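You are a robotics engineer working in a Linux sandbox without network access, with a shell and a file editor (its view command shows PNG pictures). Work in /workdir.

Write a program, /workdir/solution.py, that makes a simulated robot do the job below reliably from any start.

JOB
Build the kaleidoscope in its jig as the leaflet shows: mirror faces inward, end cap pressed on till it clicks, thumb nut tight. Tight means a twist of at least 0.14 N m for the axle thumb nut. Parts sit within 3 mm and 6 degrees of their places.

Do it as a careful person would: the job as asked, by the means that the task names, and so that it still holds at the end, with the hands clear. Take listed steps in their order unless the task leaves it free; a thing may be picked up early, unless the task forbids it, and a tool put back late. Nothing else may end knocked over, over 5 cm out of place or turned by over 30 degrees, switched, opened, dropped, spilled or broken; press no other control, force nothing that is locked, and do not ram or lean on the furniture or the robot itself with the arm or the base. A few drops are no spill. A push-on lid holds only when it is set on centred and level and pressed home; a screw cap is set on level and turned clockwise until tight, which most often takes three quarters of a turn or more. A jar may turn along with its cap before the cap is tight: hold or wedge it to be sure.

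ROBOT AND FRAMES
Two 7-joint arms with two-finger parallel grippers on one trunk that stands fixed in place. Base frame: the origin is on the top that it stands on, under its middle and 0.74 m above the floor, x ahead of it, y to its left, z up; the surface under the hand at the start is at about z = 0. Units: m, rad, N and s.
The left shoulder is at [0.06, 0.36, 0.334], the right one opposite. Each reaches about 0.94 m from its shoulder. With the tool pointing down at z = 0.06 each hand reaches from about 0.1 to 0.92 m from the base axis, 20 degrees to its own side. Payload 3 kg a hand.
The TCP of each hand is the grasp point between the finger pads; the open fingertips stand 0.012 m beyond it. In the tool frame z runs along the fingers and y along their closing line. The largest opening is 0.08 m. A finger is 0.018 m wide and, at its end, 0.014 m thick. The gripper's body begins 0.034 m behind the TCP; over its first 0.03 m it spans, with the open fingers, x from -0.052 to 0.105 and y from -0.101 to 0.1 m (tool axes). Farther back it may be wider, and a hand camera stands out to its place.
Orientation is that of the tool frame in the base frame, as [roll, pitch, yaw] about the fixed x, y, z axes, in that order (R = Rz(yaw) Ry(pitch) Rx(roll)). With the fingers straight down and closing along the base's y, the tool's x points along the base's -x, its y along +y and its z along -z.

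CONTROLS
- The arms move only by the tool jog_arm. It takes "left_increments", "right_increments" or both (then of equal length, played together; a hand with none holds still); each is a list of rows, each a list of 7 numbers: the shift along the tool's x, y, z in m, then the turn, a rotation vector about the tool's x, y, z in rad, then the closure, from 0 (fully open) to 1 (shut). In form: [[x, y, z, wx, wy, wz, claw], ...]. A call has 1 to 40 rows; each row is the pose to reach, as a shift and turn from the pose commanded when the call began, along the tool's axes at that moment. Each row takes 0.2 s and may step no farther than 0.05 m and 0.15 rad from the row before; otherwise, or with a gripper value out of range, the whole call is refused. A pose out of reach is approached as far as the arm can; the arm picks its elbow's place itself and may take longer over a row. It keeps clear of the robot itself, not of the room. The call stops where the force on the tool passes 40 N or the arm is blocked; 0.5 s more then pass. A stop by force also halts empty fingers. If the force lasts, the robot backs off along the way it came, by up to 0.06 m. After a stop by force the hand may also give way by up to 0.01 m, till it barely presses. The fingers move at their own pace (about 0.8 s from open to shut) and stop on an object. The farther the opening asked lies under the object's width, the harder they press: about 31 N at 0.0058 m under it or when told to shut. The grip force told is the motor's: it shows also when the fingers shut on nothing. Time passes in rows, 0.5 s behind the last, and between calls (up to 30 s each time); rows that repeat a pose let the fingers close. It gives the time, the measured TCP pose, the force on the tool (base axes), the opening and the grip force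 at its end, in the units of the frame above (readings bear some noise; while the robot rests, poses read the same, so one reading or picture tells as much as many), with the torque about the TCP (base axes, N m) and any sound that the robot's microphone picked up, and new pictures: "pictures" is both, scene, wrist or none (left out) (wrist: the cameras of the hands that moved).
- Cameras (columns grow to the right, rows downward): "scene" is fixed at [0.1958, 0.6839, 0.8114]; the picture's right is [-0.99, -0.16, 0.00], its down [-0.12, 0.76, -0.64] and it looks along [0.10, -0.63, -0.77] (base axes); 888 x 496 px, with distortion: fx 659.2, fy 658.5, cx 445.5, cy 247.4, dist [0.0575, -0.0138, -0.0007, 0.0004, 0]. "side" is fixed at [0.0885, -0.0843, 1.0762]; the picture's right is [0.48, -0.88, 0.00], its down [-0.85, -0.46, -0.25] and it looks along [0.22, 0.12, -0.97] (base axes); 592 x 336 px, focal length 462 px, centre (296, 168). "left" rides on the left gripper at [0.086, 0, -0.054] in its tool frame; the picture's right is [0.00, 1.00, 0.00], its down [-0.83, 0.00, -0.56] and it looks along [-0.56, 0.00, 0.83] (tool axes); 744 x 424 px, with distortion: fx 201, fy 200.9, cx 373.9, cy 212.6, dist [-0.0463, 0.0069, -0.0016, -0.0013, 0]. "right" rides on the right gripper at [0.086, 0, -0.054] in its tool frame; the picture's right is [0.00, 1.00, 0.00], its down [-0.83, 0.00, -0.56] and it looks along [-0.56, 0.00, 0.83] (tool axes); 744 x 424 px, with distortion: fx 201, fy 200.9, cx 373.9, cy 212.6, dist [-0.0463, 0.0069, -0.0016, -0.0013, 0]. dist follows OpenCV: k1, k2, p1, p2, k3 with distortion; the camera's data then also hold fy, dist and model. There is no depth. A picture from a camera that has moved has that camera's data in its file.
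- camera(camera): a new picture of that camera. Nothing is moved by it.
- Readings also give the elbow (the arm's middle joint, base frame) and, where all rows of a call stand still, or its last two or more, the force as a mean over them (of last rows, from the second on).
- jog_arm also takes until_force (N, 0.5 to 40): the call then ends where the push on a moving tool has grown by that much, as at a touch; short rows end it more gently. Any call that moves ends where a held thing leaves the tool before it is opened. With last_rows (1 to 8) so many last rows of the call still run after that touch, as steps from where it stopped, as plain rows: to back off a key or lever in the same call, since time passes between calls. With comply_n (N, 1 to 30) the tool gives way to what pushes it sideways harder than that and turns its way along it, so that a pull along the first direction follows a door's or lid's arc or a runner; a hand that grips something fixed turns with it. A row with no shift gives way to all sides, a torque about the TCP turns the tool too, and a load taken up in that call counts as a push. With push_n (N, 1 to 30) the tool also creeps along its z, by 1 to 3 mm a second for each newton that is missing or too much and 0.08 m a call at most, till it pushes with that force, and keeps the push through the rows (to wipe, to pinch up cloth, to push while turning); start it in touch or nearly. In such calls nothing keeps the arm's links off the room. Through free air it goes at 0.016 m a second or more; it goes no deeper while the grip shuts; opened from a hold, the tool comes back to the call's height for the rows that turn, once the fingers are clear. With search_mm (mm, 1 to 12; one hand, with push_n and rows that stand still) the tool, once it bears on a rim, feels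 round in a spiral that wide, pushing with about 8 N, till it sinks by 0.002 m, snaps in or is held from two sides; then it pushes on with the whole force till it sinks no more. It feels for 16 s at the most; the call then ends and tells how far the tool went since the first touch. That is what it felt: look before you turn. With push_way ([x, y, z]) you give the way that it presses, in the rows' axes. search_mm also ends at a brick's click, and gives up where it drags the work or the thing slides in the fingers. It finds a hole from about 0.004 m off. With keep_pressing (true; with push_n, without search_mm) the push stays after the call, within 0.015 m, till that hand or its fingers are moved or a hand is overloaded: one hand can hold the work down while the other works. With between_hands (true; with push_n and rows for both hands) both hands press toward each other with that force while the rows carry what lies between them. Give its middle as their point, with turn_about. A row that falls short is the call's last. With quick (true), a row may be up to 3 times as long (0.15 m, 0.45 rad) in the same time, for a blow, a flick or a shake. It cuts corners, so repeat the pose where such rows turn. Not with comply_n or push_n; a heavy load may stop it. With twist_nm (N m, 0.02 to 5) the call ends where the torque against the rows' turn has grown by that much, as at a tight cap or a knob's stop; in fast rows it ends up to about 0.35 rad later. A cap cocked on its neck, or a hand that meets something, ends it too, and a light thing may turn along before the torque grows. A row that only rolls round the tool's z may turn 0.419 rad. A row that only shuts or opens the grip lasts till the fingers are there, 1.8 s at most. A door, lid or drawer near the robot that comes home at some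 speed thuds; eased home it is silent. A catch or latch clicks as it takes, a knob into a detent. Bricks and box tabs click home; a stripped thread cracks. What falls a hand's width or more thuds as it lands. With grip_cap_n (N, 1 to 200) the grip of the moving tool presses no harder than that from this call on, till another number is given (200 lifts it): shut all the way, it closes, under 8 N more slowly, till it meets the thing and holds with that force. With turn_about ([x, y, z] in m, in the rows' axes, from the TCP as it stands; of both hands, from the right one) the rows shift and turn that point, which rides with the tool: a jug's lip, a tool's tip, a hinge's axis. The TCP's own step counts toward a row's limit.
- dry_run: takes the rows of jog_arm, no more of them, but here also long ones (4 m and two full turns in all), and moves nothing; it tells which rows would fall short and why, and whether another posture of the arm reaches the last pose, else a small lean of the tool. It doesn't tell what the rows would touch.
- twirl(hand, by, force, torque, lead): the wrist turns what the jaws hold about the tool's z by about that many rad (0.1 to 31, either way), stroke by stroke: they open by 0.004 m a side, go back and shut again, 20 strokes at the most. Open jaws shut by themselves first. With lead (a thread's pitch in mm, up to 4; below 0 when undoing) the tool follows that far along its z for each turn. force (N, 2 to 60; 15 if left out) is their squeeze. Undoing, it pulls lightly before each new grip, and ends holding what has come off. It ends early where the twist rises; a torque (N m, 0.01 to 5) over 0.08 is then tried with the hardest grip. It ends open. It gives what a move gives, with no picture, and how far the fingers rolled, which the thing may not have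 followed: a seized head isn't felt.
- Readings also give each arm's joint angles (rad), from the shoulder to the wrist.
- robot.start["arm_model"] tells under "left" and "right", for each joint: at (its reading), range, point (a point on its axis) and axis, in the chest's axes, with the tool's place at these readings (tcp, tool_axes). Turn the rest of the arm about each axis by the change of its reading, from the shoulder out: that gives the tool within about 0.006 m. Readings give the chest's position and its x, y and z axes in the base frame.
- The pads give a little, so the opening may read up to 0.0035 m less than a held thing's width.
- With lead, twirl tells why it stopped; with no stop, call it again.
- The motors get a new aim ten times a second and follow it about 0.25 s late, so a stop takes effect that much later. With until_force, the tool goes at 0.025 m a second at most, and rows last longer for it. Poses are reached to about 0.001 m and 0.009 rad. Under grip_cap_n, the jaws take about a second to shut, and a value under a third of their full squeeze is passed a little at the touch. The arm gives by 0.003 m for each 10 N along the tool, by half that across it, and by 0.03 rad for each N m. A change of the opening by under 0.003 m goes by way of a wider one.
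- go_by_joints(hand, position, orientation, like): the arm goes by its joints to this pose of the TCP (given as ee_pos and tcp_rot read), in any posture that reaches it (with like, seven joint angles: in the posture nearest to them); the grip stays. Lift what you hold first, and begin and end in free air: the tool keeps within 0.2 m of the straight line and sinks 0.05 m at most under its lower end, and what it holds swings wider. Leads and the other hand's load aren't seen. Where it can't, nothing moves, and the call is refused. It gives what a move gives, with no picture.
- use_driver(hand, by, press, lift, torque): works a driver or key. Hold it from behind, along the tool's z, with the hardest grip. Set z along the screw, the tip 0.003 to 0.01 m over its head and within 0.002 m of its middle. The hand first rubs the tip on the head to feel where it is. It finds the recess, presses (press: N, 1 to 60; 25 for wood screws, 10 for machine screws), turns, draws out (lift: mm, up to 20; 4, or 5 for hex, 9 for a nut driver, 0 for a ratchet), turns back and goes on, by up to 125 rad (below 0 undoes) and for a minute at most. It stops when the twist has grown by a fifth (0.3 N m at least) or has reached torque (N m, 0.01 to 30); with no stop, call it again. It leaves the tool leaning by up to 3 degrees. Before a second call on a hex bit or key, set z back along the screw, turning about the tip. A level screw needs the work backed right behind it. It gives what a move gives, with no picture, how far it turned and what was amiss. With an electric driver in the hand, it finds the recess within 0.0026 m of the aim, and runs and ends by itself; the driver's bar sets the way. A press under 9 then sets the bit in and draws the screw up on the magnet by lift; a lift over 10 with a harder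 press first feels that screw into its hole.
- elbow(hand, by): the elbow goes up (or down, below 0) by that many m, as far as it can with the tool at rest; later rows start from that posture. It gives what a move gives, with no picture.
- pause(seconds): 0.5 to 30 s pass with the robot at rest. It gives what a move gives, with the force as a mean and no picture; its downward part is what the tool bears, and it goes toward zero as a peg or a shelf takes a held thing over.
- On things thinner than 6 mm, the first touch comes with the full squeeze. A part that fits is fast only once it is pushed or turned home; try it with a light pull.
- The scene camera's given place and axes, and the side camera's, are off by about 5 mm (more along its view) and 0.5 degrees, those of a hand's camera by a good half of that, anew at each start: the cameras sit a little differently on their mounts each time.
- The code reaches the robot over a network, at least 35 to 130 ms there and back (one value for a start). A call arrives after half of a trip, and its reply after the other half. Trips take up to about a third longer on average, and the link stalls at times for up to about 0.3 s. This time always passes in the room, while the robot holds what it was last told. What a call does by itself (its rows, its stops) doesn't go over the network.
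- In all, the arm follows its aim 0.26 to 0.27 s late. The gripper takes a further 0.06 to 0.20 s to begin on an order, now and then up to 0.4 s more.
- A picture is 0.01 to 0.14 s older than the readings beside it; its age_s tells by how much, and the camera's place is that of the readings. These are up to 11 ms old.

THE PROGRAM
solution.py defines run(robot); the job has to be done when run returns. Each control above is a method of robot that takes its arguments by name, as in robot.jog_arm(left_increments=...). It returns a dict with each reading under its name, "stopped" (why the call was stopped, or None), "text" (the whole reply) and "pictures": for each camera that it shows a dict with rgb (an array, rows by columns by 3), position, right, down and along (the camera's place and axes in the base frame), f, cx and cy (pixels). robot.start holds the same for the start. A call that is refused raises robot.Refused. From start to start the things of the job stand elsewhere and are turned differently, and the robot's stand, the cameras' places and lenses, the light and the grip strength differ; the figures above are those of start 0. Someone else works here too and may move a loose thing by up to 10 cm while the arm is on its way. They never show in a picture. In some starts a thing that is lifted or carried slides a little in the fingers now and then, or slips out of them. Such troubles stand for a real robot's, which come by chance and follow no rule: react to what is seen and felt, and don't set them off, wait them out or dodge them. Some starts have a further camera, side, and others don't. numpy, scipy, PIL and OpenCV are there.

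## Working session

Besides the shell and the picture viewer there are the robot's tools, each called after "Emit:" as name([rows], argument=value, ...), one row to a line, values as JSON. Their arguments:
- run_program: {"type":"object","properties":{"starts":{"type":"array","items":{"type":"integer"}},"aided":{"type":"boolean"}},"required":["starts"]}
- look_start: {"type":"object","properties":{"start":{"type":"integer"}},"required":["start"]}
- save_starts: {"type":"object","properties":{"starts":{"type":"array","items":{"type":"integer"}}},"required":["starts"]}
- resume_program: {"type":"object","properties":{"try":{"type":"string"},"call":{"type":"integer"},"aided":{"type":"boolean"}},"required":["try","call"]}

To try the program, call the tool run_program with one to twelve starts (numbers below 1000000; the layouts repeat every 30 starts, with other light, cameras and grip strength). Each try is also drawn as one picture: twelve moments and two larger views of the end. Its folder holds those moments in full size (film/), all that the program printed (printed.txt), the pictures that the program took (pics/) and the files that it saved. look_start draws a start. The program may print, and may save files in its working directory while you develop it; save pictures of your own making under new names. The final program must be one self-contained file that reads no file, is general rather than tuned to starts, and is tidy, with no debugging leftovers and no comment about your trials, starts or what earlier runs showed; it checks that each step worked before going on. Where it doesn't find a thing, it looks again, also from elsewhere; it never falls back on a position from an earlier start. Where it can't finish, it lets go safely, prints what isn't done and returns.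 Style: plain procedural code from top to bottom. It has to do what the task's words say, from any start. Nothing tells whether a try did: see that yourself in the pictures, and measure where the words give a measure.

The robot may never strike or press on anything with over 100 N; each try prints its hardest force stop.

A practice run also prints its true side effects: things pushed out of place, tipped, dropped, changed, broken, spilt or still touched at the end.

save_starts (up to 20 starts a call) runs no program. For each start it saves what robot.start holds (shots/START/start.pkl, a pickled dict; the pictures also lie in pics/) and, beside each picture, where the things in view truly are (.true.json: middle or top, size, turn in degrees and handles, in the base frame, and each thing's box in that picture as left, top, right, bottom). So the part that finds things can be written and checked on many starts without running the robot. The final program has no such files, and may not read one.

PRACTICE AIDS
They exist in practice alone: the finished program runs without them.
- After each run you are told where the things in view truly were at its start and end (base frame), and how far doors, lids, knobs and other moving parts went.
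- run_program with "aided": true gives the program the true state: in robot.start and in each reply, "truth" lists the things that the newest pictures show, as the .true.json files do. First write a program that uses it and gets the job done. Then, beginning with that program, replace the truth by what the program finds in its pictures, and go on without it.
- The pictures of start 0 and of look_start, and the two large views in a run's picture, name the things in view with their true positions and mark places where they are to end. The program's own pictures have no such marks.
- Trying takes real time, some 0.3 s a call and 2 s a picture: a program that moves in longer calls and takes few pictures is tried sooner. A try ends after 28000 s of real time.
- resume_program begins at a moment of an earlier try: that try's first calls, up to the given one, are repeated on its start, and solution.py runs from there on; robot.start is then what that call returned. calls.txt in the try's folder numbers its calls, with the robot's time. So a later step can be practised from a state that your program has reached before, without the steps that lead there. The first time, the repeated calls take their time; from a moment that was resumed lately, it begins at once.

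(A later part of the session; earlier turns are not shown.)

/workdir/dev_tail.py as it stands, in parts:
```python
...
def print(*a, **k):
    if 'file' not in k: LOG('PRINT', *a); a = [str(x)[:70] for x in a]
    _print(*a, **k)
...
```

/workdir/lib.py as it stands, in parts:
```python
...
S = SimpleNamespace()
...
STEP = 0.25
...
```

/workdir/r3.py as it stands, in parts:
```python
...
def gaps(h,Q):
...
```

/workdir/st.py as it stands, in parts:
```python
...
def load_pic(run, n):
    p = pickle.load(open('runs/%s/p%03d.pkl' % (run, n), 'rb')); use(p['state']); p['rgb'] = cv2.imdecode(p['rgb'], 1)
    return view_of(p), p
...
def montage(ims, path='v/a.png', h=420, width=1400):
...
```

```bash
cd /workdir && cat > t3.py <<'E'
from st import *
import glob,re
ims=[]
for s in (3,5,6,12,15,18,20):
    run='037_start%d'%s; n=len(glob.glob('runs/%s/p*.pkl'%run)); T={}
    for k in range(n-4,n+1):
        v,p=load_pic(run,k)
        for t in p['truth']:
            if 'mirror' not in t['name'] and 'kaleido' not in t['name'] and 'label' not in t['name']: T[t['name']]=t
    drops=re.findall(r'=== STEP (\w+)|DROP at \[([^\]]*)\]',open('runs/%s/log.txt'%run).read()); dd={}
    for a,b in drops:
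        if a: cur=a
        else: dd[cur]=b.split()
    print(s,*['%s %s t%d (z%s);'%(w,t['centre'],t['tilt'],dd[w][2]) for nm,t in T.items() for w in dd if w in nm])
    v,p=load_pic(run,n-3)
    ims.append(np.clip(v.image,0,255).astype(np.uint8)[20:330,130:610,::-1])
montage(ims[:6],h=400,width=1860)
print(S.arm.low,S.arm.high)
E
python t3.py;  awk '/=== STEP red wheel/,/=== STEP green/' runs/037_start6/log.txt | grep -B8 -A3 slipped | cut -c1-150
```

```text
3 red [0.367, -0.221, 0.019] t0 (z221.2); green [0.31, -0.085, 0.019] t0 (z231.2); cap [0.254, -0.266, 0.026] t119 (z316.7); nut [0.448, -0.156, 0.019] t0 (z311.3);
5 red [0.208, -0.247, 0.019] t0 (z140.3); green [0.185, -0.144, 0.019] t0 (z150.3); spacer [0.217, -0.612, 0.005] t0 (z84.9); cap [0.3, -0.085, 0.024] t180 (z275.7); nut [0.44, -0.252, 0.019] t0 (z168.6);
6 red [0.478, 0.054, 0.019] t0 (z148.3); green [0.488, -0.187, 0.019] t0 (z139.5); spacer [0.393, -0.08, 0.156] t0 (z272.4); cap [0.454, -0.319, 0.024] t0 (z147.1); nut [0.336, -0.251, 0.019] t0 (z192.7);
12 red [0.47, -0.048, 0.019] t0 (z167.6); green [0.316, -0.038, 0.034] t24 (z227.7); spacer [0.707, -0.293, 0.005] t0 (z257.5); cap [0.46, 0.037, 0.024] t0 (z114.7); nut [0.214, -0.154, 0.019] t0 (z85.5);
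15 green [0.344, -0.13, 0.158] t0 (z292.7); spacer [0.217, -0.07, 0.017] t0 (z163.8); cap [0.414, -0.08, 0.024] t0 (z150.7);
18 red [0.212, -0.107, 0.019] t0 (z89.7); spacer [0.418, -0.101, 0.017] t0 (z239.6); cap [0.343, -0.012, 0.024] t0 (z234.2); nut [0.484, -0.223, 0.019] t180 (z359.5);
20 green [0.387, -0.181, 0.027] t14 (z256.3); spacer [0.236, -0.422, 0.018] t90 (z149.); cap [0.357, -0.251, 0.024] t0 (z239.7); nut [0.393, -0.152, 0.02] t14 (z316.9);
[-2.86 -1.73 -2.86  0.1  -2.86 -0.58 -3.65] [2.86 1.73 2.86 3.04 2.86 3.12 2.08]
    fit red wheel 0.90 165 moved [ 0.04  0.58  0.   -0.    0.    0.  ] at [ 199.59 -239.62   71.1 ] 
    fit red wheel 0.92 165 moved [ 0.04  0.47  0.14  0.25  0.03 -0.  ] at [ 199.65 -239.57   71.26] 
    fit red wheel 0.92 165 moved [0.03 0.46 0.15 0.22 0.02 0.  ] at [ 199.66 -239.58   71.27] 
  120 go_L t202/371 [ 194.7 -238.3  139.8] [ 1.2   0.41  0.14  2.09  0.01  0.51 -1.41] w15.4 F [-0.4, 0.4, -0.4] -0.01   
  121 go_L t203/373 [ 194.9 -237.5  189.8] [ 1.19  0.32  0.16  2.08  0.02  0.61 -1.41] w15.4 F [0.8, 0.8, -0.6] 0.01   
  122 go_L t205/378 [471.3  82.9 322.2] [ 0.47 -0.13  0.01  2.26  0.41  1.06 -1.82] w15.4 F [1.5, -0.5, -0.8] 0.02   
  123 go_L t206/380 [470.6  81.9 242.7] [ 0.48 -0.02  0.02  2.35  0.46  0.87 -1.9 ] w15.4 F [0.1, -0.5, -0.8] -0.01   
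  124 go_L t208/383 [470.4  82.4 182.5] [ 0.48  0.09  0.04  2.38  0.53  0.73 -1.99] w0.0 F [1.7, 0.5, -0.1] -0.01  {'heard': 'thud'} 
PRINT red wheel: the part has slipped out of the fingers
> get_clear
  125 jogL t208/384 [470.3  82.4 182.2] [ 0.48  0.09  0.04  2.38  0.53  0.73 -1.99] w0.0 F [0.3, -0.1, -0.5] -0.01   STOP stopped in row 1 (left hand)
  126 jogL t210/386 [470.3  82.4 182.1] [ 0.48  0.09  0.04  2.38  0.53  0.73 -1.99] w40.3 F [-0.3, 0.3, 0.0] 0.02   
```

View /workdir/v/a.png

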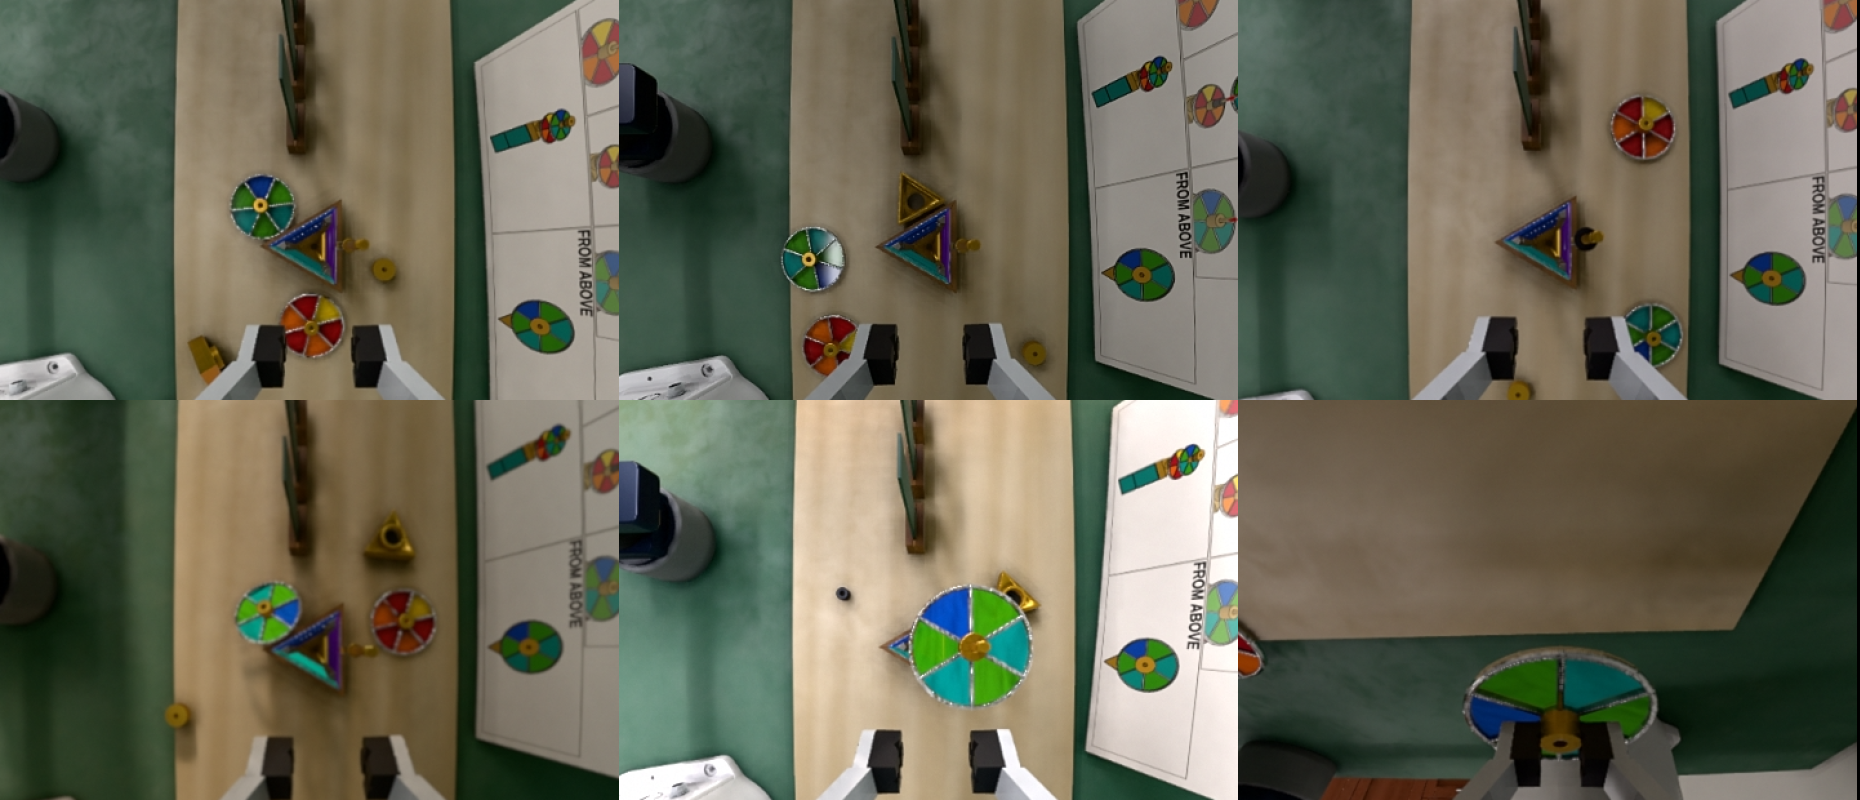

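```bash
cd /workdir && cat > r6.py <<'E'
from r3 import *
from collections import defaultdict
tab=defaultdict(lambda:defaultdict(list))
for h in ('left','right'):
    for kind in ('go_','ref','jog'):
        d=[x for x in D if x[0]==h and x[1]==kind and (kind!='ref' or np.abs(x[2]-x[3]).max()<.6)]
        Q=np.unique(np.array([x[2] for x in d]).round(2),axis=0); G,an,bn,T=gaps(h,Q)
        G[:,:,[i for i,b in enumerate(bn) if b.endswith('d')]]=9
        for g in G:
            a,b=np.unravel_index(g.argmin(),g.shape)
            if g.min()<(.04 if kind!='ref' else .2): tab[an[a][:2],bn[b][:6]][kind].append(int(g.min()*1000))
for k in sorted(tab): print(k,*['%s %s'%(kind,sorted(v)[:9] if kind!='ref' else sorted(v)[-9:]) for kind,v in tab[k].items()])
E
python r6.py | sed 's/, / /g'
```

```text
('bo' 'o_sh+') jog [29]
('bo' 'o_sh-') go_ [2 11 16 18 18 19 21 21 23] ref [10 12 13 14 14 14 14 15] jog [30]
('bo' 'own_ba') ref [29]
('bo' 'post1') go_ [14 20 21 36] jog [12 15 18 25]
('br' 'o_sh') go_ [39]
('br' 'o_sh+') go_ [24 24 28 30 33] jog [24]
('br' 'o_sh-') go_ [32 38]
('br' 'post1') go_ [5 22 23 25] jog [2 6 8 21 21 27 28]
('ca' 'o_sh+') go_ [38]
('ca' 'o_sh-') go_ [31]
('ca' 'own_ba') jog [34 34 38 39]
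('ca' 'own_sh') go_ [34]
('ca' 'post1') go_ [19 29 32 37] jog [3 4 5 13 17 20 28 28 28]
('fo' 'own_sh') go_ [35 39] ref [18 23 26 26 27 30] jog [33 33 33 36]
('kn' 'o_sh-') jog [28 31 32 35 35]
('kn' 'own_sh') go_ [25 30 34 35 37 38 38] ref [19 24 35 35] jog [30 34 37 38]
('wr' 'o_base') jog [34]
('wr' 'o_sh+') go_ [3 5 5 6 9 12 12 12 14] ref [11 11 12 12 13 16 17 19 20] jog [3 6 6 11 12 13 14 15 19]
('wr' 'own_sh') go_ [27 36] ref [8 19]
('wr' 'post1') jog [-14 -14 6 24 37]
('wr' 'post4') go_ [17] jog [17]
('wr' 'post5') go_ [13 28]
```

```bash
cd /workdir && echo '{}' > dev.json && wc src/*.py && cat src/a_head.py src/b_shapes.py src/c_plan.py
```

```text
   63   165  1471 src/a_head.py
   80   627  4583 src/b_shapes.py
  235  1687 12679 src/c_plan.py
  133   582  4874 src/d_move.py
  181  1306 10209 src/e_see.py
  130   962  7188 src/f_find.py
  147   810  6152 src/g_look.py
  183  1203  9131 src/h_hand.py
  241  1199  9884 src/i_job.py
 1393  8541 66171 total
"""Builds the kaleidoscope in its jig, one hand at a time, guided by that hand's camera and by touch."""
from collections import Counter
from itertools import product
from types import SimpleNamespace

import cv2
import numpy as np
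from scipy.ndimage import gaussian_filter1d, maximum_filter1d
from scipy.spatial.transform import Rotation

MM = 0.001
UP = np.array([0.0, 0.0, 1.0])
DOWN = np.diag([-1.0, 1.0, -1.0])

# What the program has learnt so far in this run.
S = SimpleNamespace()


# ---------------------------------------------------------------- poses (4 x 4 matrices)

def rot(axis, degrees):
    return Rotation.from_euler(axis, degrees, degrees=True).as_matrix()


def pose(place=(0, 0, 0), turn=np.eye(3)):
    result = np.eye(4)
    result[:3, :3], result[:3, 3] = turn, place
    return result


def shifted(poses, by):
    result = np.array(poses)
    result[..., :3, 3] += by
    return result


def apply(frame, points):
    return np.asarray(points) @ frame[:3, :3].T + frame[:3, 3]


def inverse(frames):
    return np.linalg.inv(frames)


def rotvec(turn):
    return Rotation.from_matrix(turn).as_rotvec()


def spin(vector):
    return Rotation.from_rotvec(vector).as_matrix()


def yaw_of(frame):
    return np.degrees(np.arctan2(frame[1, 0], frame[0, 0]))


def tilt_of(frame):
    return np.degrees(np.arccos(np.clip(frame[..., 2, 2], -1, 1)))


def unit(vector):
    return vector / (np.linalg.norm(vector, axis=-1, keepdims=True) + 1e-12)


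# ---------------------------------------------------------------- shapes (given in mm)

def ring(radius, corners=24, first=0):
    angles = np.radians(first + np.arange(corners) * 360 / corners)
    return radius * np.c_[np.cos(angles), np.sin(angles)]


def triangle(inradius, blunt=0.1):
    """One side faces +x, the apex -x. The corners are cut back by blunt."""
    half = (np.sqrt(3) * inradius - blunt * 2 / np.sqrt(3))
    return np.concatenate([np.array([[inradius, -half], [inradius, half]]) @ rot('z', turn)[:2, :2].T for turn in (0, 120, 240)])


def oblong(x0, x1, y0, y1):
    return np.array([[x0, y0], [x1, y0], [x1, y1], [x0, y1]], float)


def solid(outline, low, high, tint=None):
    """An upright convex prism. tint weighs red, green and blue so that it outshines what lies behind it."""
    outline, low, high = np.array(outline) * MM, low * MM, high * MM
    sides = np.roll(outline, -1, 0) - outline
    normals = unit(np.c_[sides[:, 1], -sides[:, 0]])
    planes = np.r_[np.c_[normals, np.zeros(len(normals)), (normals * outline).sum(1)], [[0, 0, 1, high], [0, 0, -1, -low]]]
    rim = np.concatenate([corner + np.outer(np.arange(0, 1, 1 / np.ceil(np.linalg.norm(side) / 0.01)), side)
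                          for corner, side in zip(outline, sides)])
    levels = np.linspace(low, high, int((high - low) / 0.012) + 2)
    skin = np.concatenate([np.c_[rim, np.full(len(rim), z)] for z in levels] + [np.c_[rim[::2] / 2, np.full(len(rim[::2]), high)]])
    return SimpleNamespace(outline=outline, low=low, high=high, round=len(outline) > 8, planes=planes, rim=rim, skin=skin, tint=tint)


def wheel(pane_tint, hub_tint):
    return [solid(ring(38), 0, 3.3), solid(ring(35.5), 4.1, 4.3, pane_tint), solid(ring(7.75), 4.3, 14.2, hub_tint), solid(ring(2.6), 14.2, 14.3, DARK)]


BOARD_HALF, BOARD_TOP = np.array([0.165, 0.36]), 0.012
AXLE, AXLE_TIP = np.array([0.023, 0.0, 0.0]), 0.2005
# Pictures are balanced so that the board has this colour.
WOOD = np.array([1.15, 1.03, 0.82])
DARK, BRASS, RED, GREEN = (-0.6, -0.6, -0.6), (0.7, 0.05, -1.05), (0.8, -0.3, -0.5), (-0.8, 0.6, 0.2)
HOLDERS = [(-20, y) for y in (130, 195, 260)]
MIRROR_FOOT = np.array([0, 0, -0.122])
MIRROR_FACE = np.array([(0.001, y, z) for y in (-0.009, 0, 0.009) for z in np.arange(-0.11, 0, 0.02)])
SHAPES = {
    'board': [solid(oblong(-165, 165, -360, 360), 0, 11.3), solid(oblong(-165, 165, -360, 360), 11.8, 12, (1, 0, 0))],
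    'jig': [solid(triangle(28.4), 12, 42.5, DARK)] + [solid(oblong(-10, 10, -23, 23) + place, 12, 36) for place in HOLDERS],
    'barrel': [solid(triangle(16.45, 2.6), 12, 122.5, (-0.7, 0, 0.7)), solid(ring(4.5, 6) + (23, 0), 100, 151),
               solid(ring(2.3) + (23, 0), 151, 200.5, BRASS)],
    'mirror': [solid(oblong(-1, 1, -16, 16), -122, 0, (-0.8, 0.1, -0.8))],
    'cap': [solid(triangle(16.7), 0, 17.3, BRASS), solid(ring(12.9), 17.3, 24)],
    'red wheel': wheel((0.4, -0.2, -0.8), None),
    'green wheel': wheel((-1, 0.25, 0.1), BRASS),
    'spacer': [solid(ring(6.85), 0, 10, DARK)],
    'nut': [solid(ring(6.5), 0, 5.2, BRASS), solid(ring(12.2), 5.2, 14.3, BRASS)],
}
# The loose parts, the easiest to find first: tint, radius and height, and the width and height at which the fingertips take them.
PARTS = {name: SimpleNamespace(tint=tint, radius=radius * MM, height=height * MM, width=width * MM, grip_at=grip_at * MM)
         for name, tint, radius, height, width, grip_at in (
             ('red wheel', RED, 38, 14, 15.5, 6), ('green wheel', GREEN, 38, 14, 15.5, 6), ('cap', BRASS, 26, 24, 26, 18.7),
             ('nut', BRASS, 12.3, 14, 25, 2.5), ('spacer', DARK, 7, 10, 14, 1.5))}


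def thing(kind, frame, doubt=(1, 1, 0, 0, 0, 0)):
    """doubt tells how unsure the frame is along and about each of its axes, compared with the others."""
    return SimpleNamespace(kind=kind, frame=frame, solids=SHAPES[kind], doubt=np.array(doubt))


def skin_of(item):
    return np.concatenate([part.skin for part in item.solids])


def hand_blocks(opening):
    """The gripper as boxes in the tool frame, each a pair of opposite corners; the two fingertips come first."""
    side = opening / 2 / MM
    blocks = [[(-9, way * side, -8), (9, way * (side + 14), 12)] for way in (1, -1)]
    blocks += [[(-11, way * side, -36), (11, way * (side + 26), -8)] for way in (1, -1)]
    blocks += [[(-21, -103, -64), (21, 103, -33)], [(-33, -103, -102), (33, 103, -62)],
               [(-56, -21, -105), (-20, 21, -42)], [(74, -27, -100), (118, 27, -46)], [(20, -22, -125), (100, 22, -64)]]
    return np.sort(np.array(blocks, float), axis=1) * MM


# ---------------------------------------------------------------- the arm and what it must keep clear of

# Balls (x, y, z, radius) round the two arm bases and the post between them.
STAND = np.array([(0.06, y, z, r) for y in (-0.36, 0.36) for z, r in ((0.02, 0.078), (0.08, 0.072), (0.14, 0.066), (0.2, 0.066), (0.33, 0.095))]
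                 + [(0.06, y, 0.02, 0.08) for y in (-0.31, 0.31)] + [(0.02, 0, z, 0.08) for z in (0.04, 0.12)]
                 + [(0.02 - 0.2 * z, 0, z, 0.03) for z in np.arange(0.2, 1.0, 0.04)])
# The side wall, the back wall and the leaflet as planes (normal, offset) in the board's frame.
ROOM = np.array([(0, 1, 0, -0.59), (-1, 0, 0, -0.41), (-0.866, 0, 0.5, -0.156)])
BOARD_RIM = np.c_[SHAPES['board'][0].rim, np.full(len(SHAPES['board'][0].rim), BOARD_TOP - 0.003)]
CORNERS = np.array(list(product((0, 1), repeat=3)))
# How much of the usual distance from its end stops each joint needs; the elbow's angle does not drift.
NEED = np.array([1, 1, 1, 0.4, 1, 1, 1])
HOME = np.array([0.4, -0.15, 0.15, 2.2, 0.0, 1.15, -0.8])
OTHER = {'left': 'right', 'right': 'left'}
PARKED = {'left': np.array([-1.05, -0.35, 0, 2.25, 0, 1.25, -1.05]), 'right': np.array([0, -0.9, 0, 1.7, 0, 1.1, -0.8])}


def read_arm(start, hand):
    """An arm's model. The two are mirror images, which sense tells apart. mount and balance correct its camera."""
    model, chest = start['arm_model'][hand], np.array(start['chest position'])
    low, high = np.array(model['range']).T
    return SimpleNamespace(hand=hand, at=np.array(model['at']), low=low, high=high, sense=np.sign(model['axis'][0][2]),
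                           point=np.array(model['point']) + chest, axis=unit(np.array(model['axis'])),
                           tool=pose(np.array(model['tcp']) + chest, spin(rotvec(np.array(model['tool_axes']).T))),
                           mount=np.eye(4), balance=np.ones(3), calibrated=False, refused=[])


def chain(q):
    """The tool's pose, the joints' places and the joints' axes for each posture in q."""
    turn, shift = np.tile(np.eye(3), (len(q), 1, 1)), np.zeros((len(q), 3))
    points, axes = np.empty((2, len(q), 7, 3))
    for i, (point, axis) in enumerate(zip(S.arm.point, S.arm.axis)):
        points[:, i], axes[:, i] = turn @ point + shift, turn @ axis
        turn = turn @ spin(np.outer(q[:, i] - S.arm.at[i], axis))
        shift = points[:, i] - turn @ point
    frames = np.tile(np.eye(4), (len(q), 1, 1))
    frames[:, :3, :3], frames[:, :3, 3] = turn, shift
    return frames @ S.arm.tool, points, axes


def follow(q, goals, rounds, margin=0.0):
    """Brings postures to their tool poses by the least joint motion, as the arm does. Also gives the misses."""
    for left in range(rounds, -1, -1):
        tool, points, axes = chain(q)
        miss = np.c_[goals[..., :3, 3] - tool[:, :3, 3], 0.3 * rotvec(goals[..., :3, :3] @ tool[:, :3, :3].transpose(0, 2, 1))]
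        if left:
            jacobian = np.concatenate([np.cross(axes, tool[:, None, :3, 3] - points), 0.3 * axes], 2)
            step = (jacobian @ np.linalg.solve(jacobian.transpose(0, 2, 1) @ jacobian + 1e-4 * np.eye(6), miss[..., None]))[..., 0]
            q = np.clip(q + step / np.maximum(1, np.abs(step).max(1, keepdims=True) / 0.4), S.arm.low + margin, S.arm.high - margin)
    return q, np.linalg.norm(miss, axis=1)


def between(first, last, share):
    """Poses on the straight way from first to last."""
    result = shifted(first, share * (last[..., :3, 3] - first[..., :3, 3]))
    result[..., :3, :3] = first[..., :3, :3] @ spin(share * rotvec(np.swapaxes(first[..., :3, :3], -1, -2) @ last[..., :3, :3]))
    return result


def floor_at(points, border):
    inside = (np.abs(apply(inverse(S.board.frame), points)[..., :2]) < BOARD_HALF + border).all(-1)
    return np.where(inside, BOARD_TOP, 0.0)


def room_gap(points):
    return (apply(inverse(S.board.frame), points) @ ROOM[:, :3].T - ROOM[:, 3]).min(-1)


def obstacles(skip=()):
    """All that stands about, as balls (x, y, z, radius)."""
    points = [apply(item.frame, skin_of(item)) for name, item in S.things.items() if name not in skip]
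    points.append(apply(S.board.frame, BOARD_RIM))
    return np.concatenate([S.body] + [np.c_[p, np.zeros(len(p))] for p in points])


def block_gap(frames, block, balls):
    """How far a box, given in each of the frames, stays from the balls."""
    local = (balls[..., :3] - frames[:, None, :3, 3]) @ frames[:, :3, :3]
    beyond = np.abs(local - block.mean(0)) - (block[1] - block[0]) / 2
    return (np.linalg.norm(np.maximum(beyond, 0), axis=-1) + np.minimum(beyond.max(-1), 0) - balls[..., 3]).min(-1)


def hand_gap(tools, opening, skip=(), load=True):
    """How far the gripper, and with load what it holds, stays from the room and the things at each tool pose."""
    balls, places = obstacles(skip), tools[:, :3, 3]
    outside = np.maximum(places.min(0) - balls[:, :3], balls[:, :3] - places.max(0)).max(1) - balls[:, 3]
    balls = balls[(outside < 0.19) | (balls[:, 3] > 0)]
    blocks = [(tools, block) for block in hand_blocks(opening)]
    if load and S.held:
        skin = skin_of(S.held)
        blocks.append((tools @ S.grip, np.array([skin.min(0), skin.max(0)])))
    gap = np.full(len(tools), np.inf)
    for index, (frames, block) in enumerate(blocks):
        corners = block[CORNERS, np.arange(3)] @ frames[:, :3, :3].transpose(0, 2, 1) + frames[:, None, :3, 3]
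        height = corners[..., 2] - floor_at(corners, 0.002) + (0.003 if index < 2 else 0)
        gap = np.minimum.reduce([gap, height.min(1), room_gap(corners).min(1), block_gap(frames, block, balls)])
    return gap


def arm_balls(q):
    """The tool's pose in each posture, and balls round the links from the upper arm to the hand."""
    tools, p, a = chain(q)
    a[:, ::2] *= S.arm.sense
    wrist, knuckle = p[:, 4], p[:, 6] - 0.107 * a[:, 6]
    links = [(p[:, 1] + 0.14 * a[:, 2], 0.062), (p[:, 1] + 0.22 * a[:, 2], 0.062),
             (p[:, 3] + 0.06 * a[:, 3], 0.06), (p[:, 3] - 0.06 * a[:, 3], 0.06),
             (wrist - 0.3 * a[:, 4], 0.062), (wrist - 0.21 * a[:, 4], 0.06),
             (wrist - 0.12 * a[:, 4] + 0.07 * a[:, 5], 0.04), (wrist + 0.07 * a[:, 5], 0.06), (wrist, 0.06),
             (knuckle - 0.02 * a[:, 6], 0.058), (knuckle + 0.02 * a[:, 6], 0.055), (knuckle + 0.075 * a[:, 6], 0.05)]
    return tools, np.stack([np.c_[centre, np.full(len(q), radius)] for centre, radius in links], 1)


def arm_gap(q):
    """How far the arm's links stay from the room, the things and the robot itself in each posture."""
    tools, links = arm_balls(q)
    gap = (np.minimum(room_gap(links[..., :3]), links[..., 2] - 0.04) - links[..., 3]).min(1)
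    balls = obstacles()
    balls = np.r_[S.body, balls[(balls[:, 3] == 0) & (balls[:, 2] > 0.1)][::2]]
    off_base = S.body[np.abs(S.body[:, 1] - S.arm.point[0, 1]) > 0.1]
    for i, link in enumerate(links.transpose(1, 0, 2)):
        others = balls if i >= 6 else off_base
        gap = np.minimum(gap, (np.linalg.norm(link[:, None, :3] - others[:, :3], axis=-1) - others[:, 3]).min(1) - link[:, 3])
    for block in hand_blocks(0.08)[5:]:
        gap = np.minimum(gap, block_gap(tools, block, links[:, :2]))
    return gap


def switch_arm(hand):
    """Plans for that arm from now on, with the other one parked."""
    S.arm = S.arms[OTHER[hand]]
    tools, links = arm_balls(PARKED[S.arm.hand][None])
    S.body = np.r_[STAND, links[0], [(*apply(tools[0], (0.015, 0, -0.06)), 0.125)]]
    S.arm = S.arms[hand]


def joint_room(q):
    return (np.minimum(q - S.arm.low, S.arm.high - q) / NEED).min(-1)


def trace(q, goals):
    """Where straight moves take the postures q, with the least gap and the least joint travel left on the way."""
    first = chain(q)[0]
    goals = np.broadcast_to(goals, first.shape)
    length = np.linalg.norm(goals[:, :3, 3] - first[:, :3, 3], axis=1) + 0.2 * np.linalg.norm(rotvec((inverse(first) @ goals)[:, :3, :3]), axis=1)
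    gap, room = np.full((2, len(q)), np.inf)
    for share in np.linspace(0, 1, int(length.max() / 0.025) + 2)[1:]:
        q, miss = follow(q, between(first, goals, share), 2)
        gap = np.minimum(gap, np.where(miss < 0.003, arm_gap(q), np.inf))
        room = np.minimum(room, np.where(miss < 0.003, joint_room(q), -1))
    return q, gap, room


def postures(workplaces, entries):
    """Distinct postures at the entries from which the arm can go straight to their workplaces: cost, index and posture."""
    seeds, owners, random = [], [], np.random.default_rng(len(S.arm.refused))
    for index, goal in enumerate(workplaces):
        bearing = S.arm.sense * np.arctan2(*(goal[:2, 3] - S.arm.point[0, :2])[::-1])
        roll = bearing - S.arm.sense * np.radians(yaw_of(goal)) + np.pi
        seeds.append(S.q)
        for swivel, flip in product((-1.1, -0.5, 0.1, 0.6, 1.2), (-2.4, -1.2, 0.0, 1.2, 2.4)):
            seeds.append([bearing - swivel, 0.1, swivel, 2.2, flip, 0.9, (roll + flip + 3.9) % (2 * np.pi) - 3.9])
        seeds += list(random.uniform(S.arm.low, S.arm.high, (300 // len(workplaces) ** 2, 7)) * (0.5, 1, 0.8, 1, 0.7, 1, 1))
        owners += [index] * (len(seeds) - len(owners))
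    owners = np.array(owners)
    q, _ = follow(np.array(seeds), workplaces[owners], 14, margin=0.35 * NEED)
    q, miss = follow(q, workplaces[owners], 14, margin=0.12 * NEED)
    q, owners = q[miss < 0.001], owners[miss < 0.001]
    if not len(q):
        return []
    gap_there = arm_gap(q)
    q, gap, room = trace(q, entries[owners])
    gap = np.minimum(gap, gap_there)
    cost = (40 * np.maximum(0.035 - gap, 0) + 3 * np.maximum(0.3 - room, 0)
            + 0.15 * np.abs(q - S.q).max(1) + 0.2 * np.abs(q - HOME)[:, [2, 4]].sum(1) + np.maximum(np.abs(q[:, 0]) - 1.6, 0))
    result = []
    for i in np.argsort(cost):
        if gap[i] > 0.008 and room[i] > 0.07 and all(np.abs(q[i] - other).max() > 0.25 for other in S.arm.refused + [r[2] for r in result]):
            result.append((cost[i], owners[i], q[i]))
    return result


def joint_way(first, last):
    return first + np.linspace(0, 1, int(np.abs(last - first).max() / 0.05) + 2)[:, None] * (last - first)


def way_is_clear(first, last, opening):
    """Whether the arm may go by its joints between two postures."""
    way = joint_way(first, last)
    if any(np.abs(way[1:] - refused).max(1).min() < 0.08 for refused in S.arm.refused) or arm_gap(way).min() < 0.003:
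        return False
    gaps = hand_gap(chain(way)[0], opening)
    return gaps.min() > min(0.02, gaps[0] - 0.002, gaps[-1] - 0.002)


def raised(q, opening):
    """The postures that are passed in lifting the tool straight up, and those of them from which it may swing away."""
    passed, tool = [q], chain(q[None])[0]
    free = [hand_gap(tool, opening)[0]]
    for lift in (0.05, 0.1, 0.16, 0.24):
        higher, gap, room = trace(passed[-1][None], shifted(tool, lift * UP))
        gaps = hand_gap(np.concatenate([shifted(tool, z * UP) for z in np.arange(0, lift + 0.01, 0.01)]), opening)
        if gap[0] < 0.003 or room[0] < 0.04 or gaps.min() < min(0.003, gaps[0] - 0.001):
            break
        passed.append(higher[0])
        free.append(gaps[-1])
    return passed, [i for i, gap in enumerate(free) if gap >= min(0.012, max(free))]


def route(goal):
    """The postures to pass on the lowest clear route to a posture, or None."""
    opening = max(S.width, 0.01)
    (starts, free_starts), (ends, free_ends) = raised(S.q, opening), raised(goal, opening)
    pairs = sorted(product(free_starts, free_ends), key=sum)
    for i, j in pairs:
        if way_is_clear(starts[i], ends[j], opening):
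            return starts[1:i + 1] + ends[j::-1]
    for (i, j), via in product(pairs[::-1][:6], (HOME, HOME + (0.3, -0.2, 0, -0.3, 0, 0.4, 0))):
        via = np.r_[via[:6], (starts[i][6] + ends[j][6]) / 2]
        if way_is_clear(starts[i], via, opening) and way_is_clear(via, ends[j], opening):
            return starts[1:i + 1] + [via] + ends[j::-1]
    return None


def options_for(workplaces, entries, costs, limit):
    """Ways to serve one of the workplaces at a cost under the limit, the best first: cost, index and the posture at the entry."""
    order = [index for index in np.argsort(costs, kind='stable') if costs[index] < limit]
    options = []
    for first in range(0, len(order), 10):
        chunk = np.array(order[first:first + 10])
        if options and options[0][0] < costs[chunk[0]] + 0.4:
            break
        options += [(cost + costs[chunk[i]], chunk[i], q) for cost, i, q in postures(workplaces[chunk], entries[chunk])]
        options.sort(key=lambda option: option[0])
    return [option for option in options if option[0] < limit]
```

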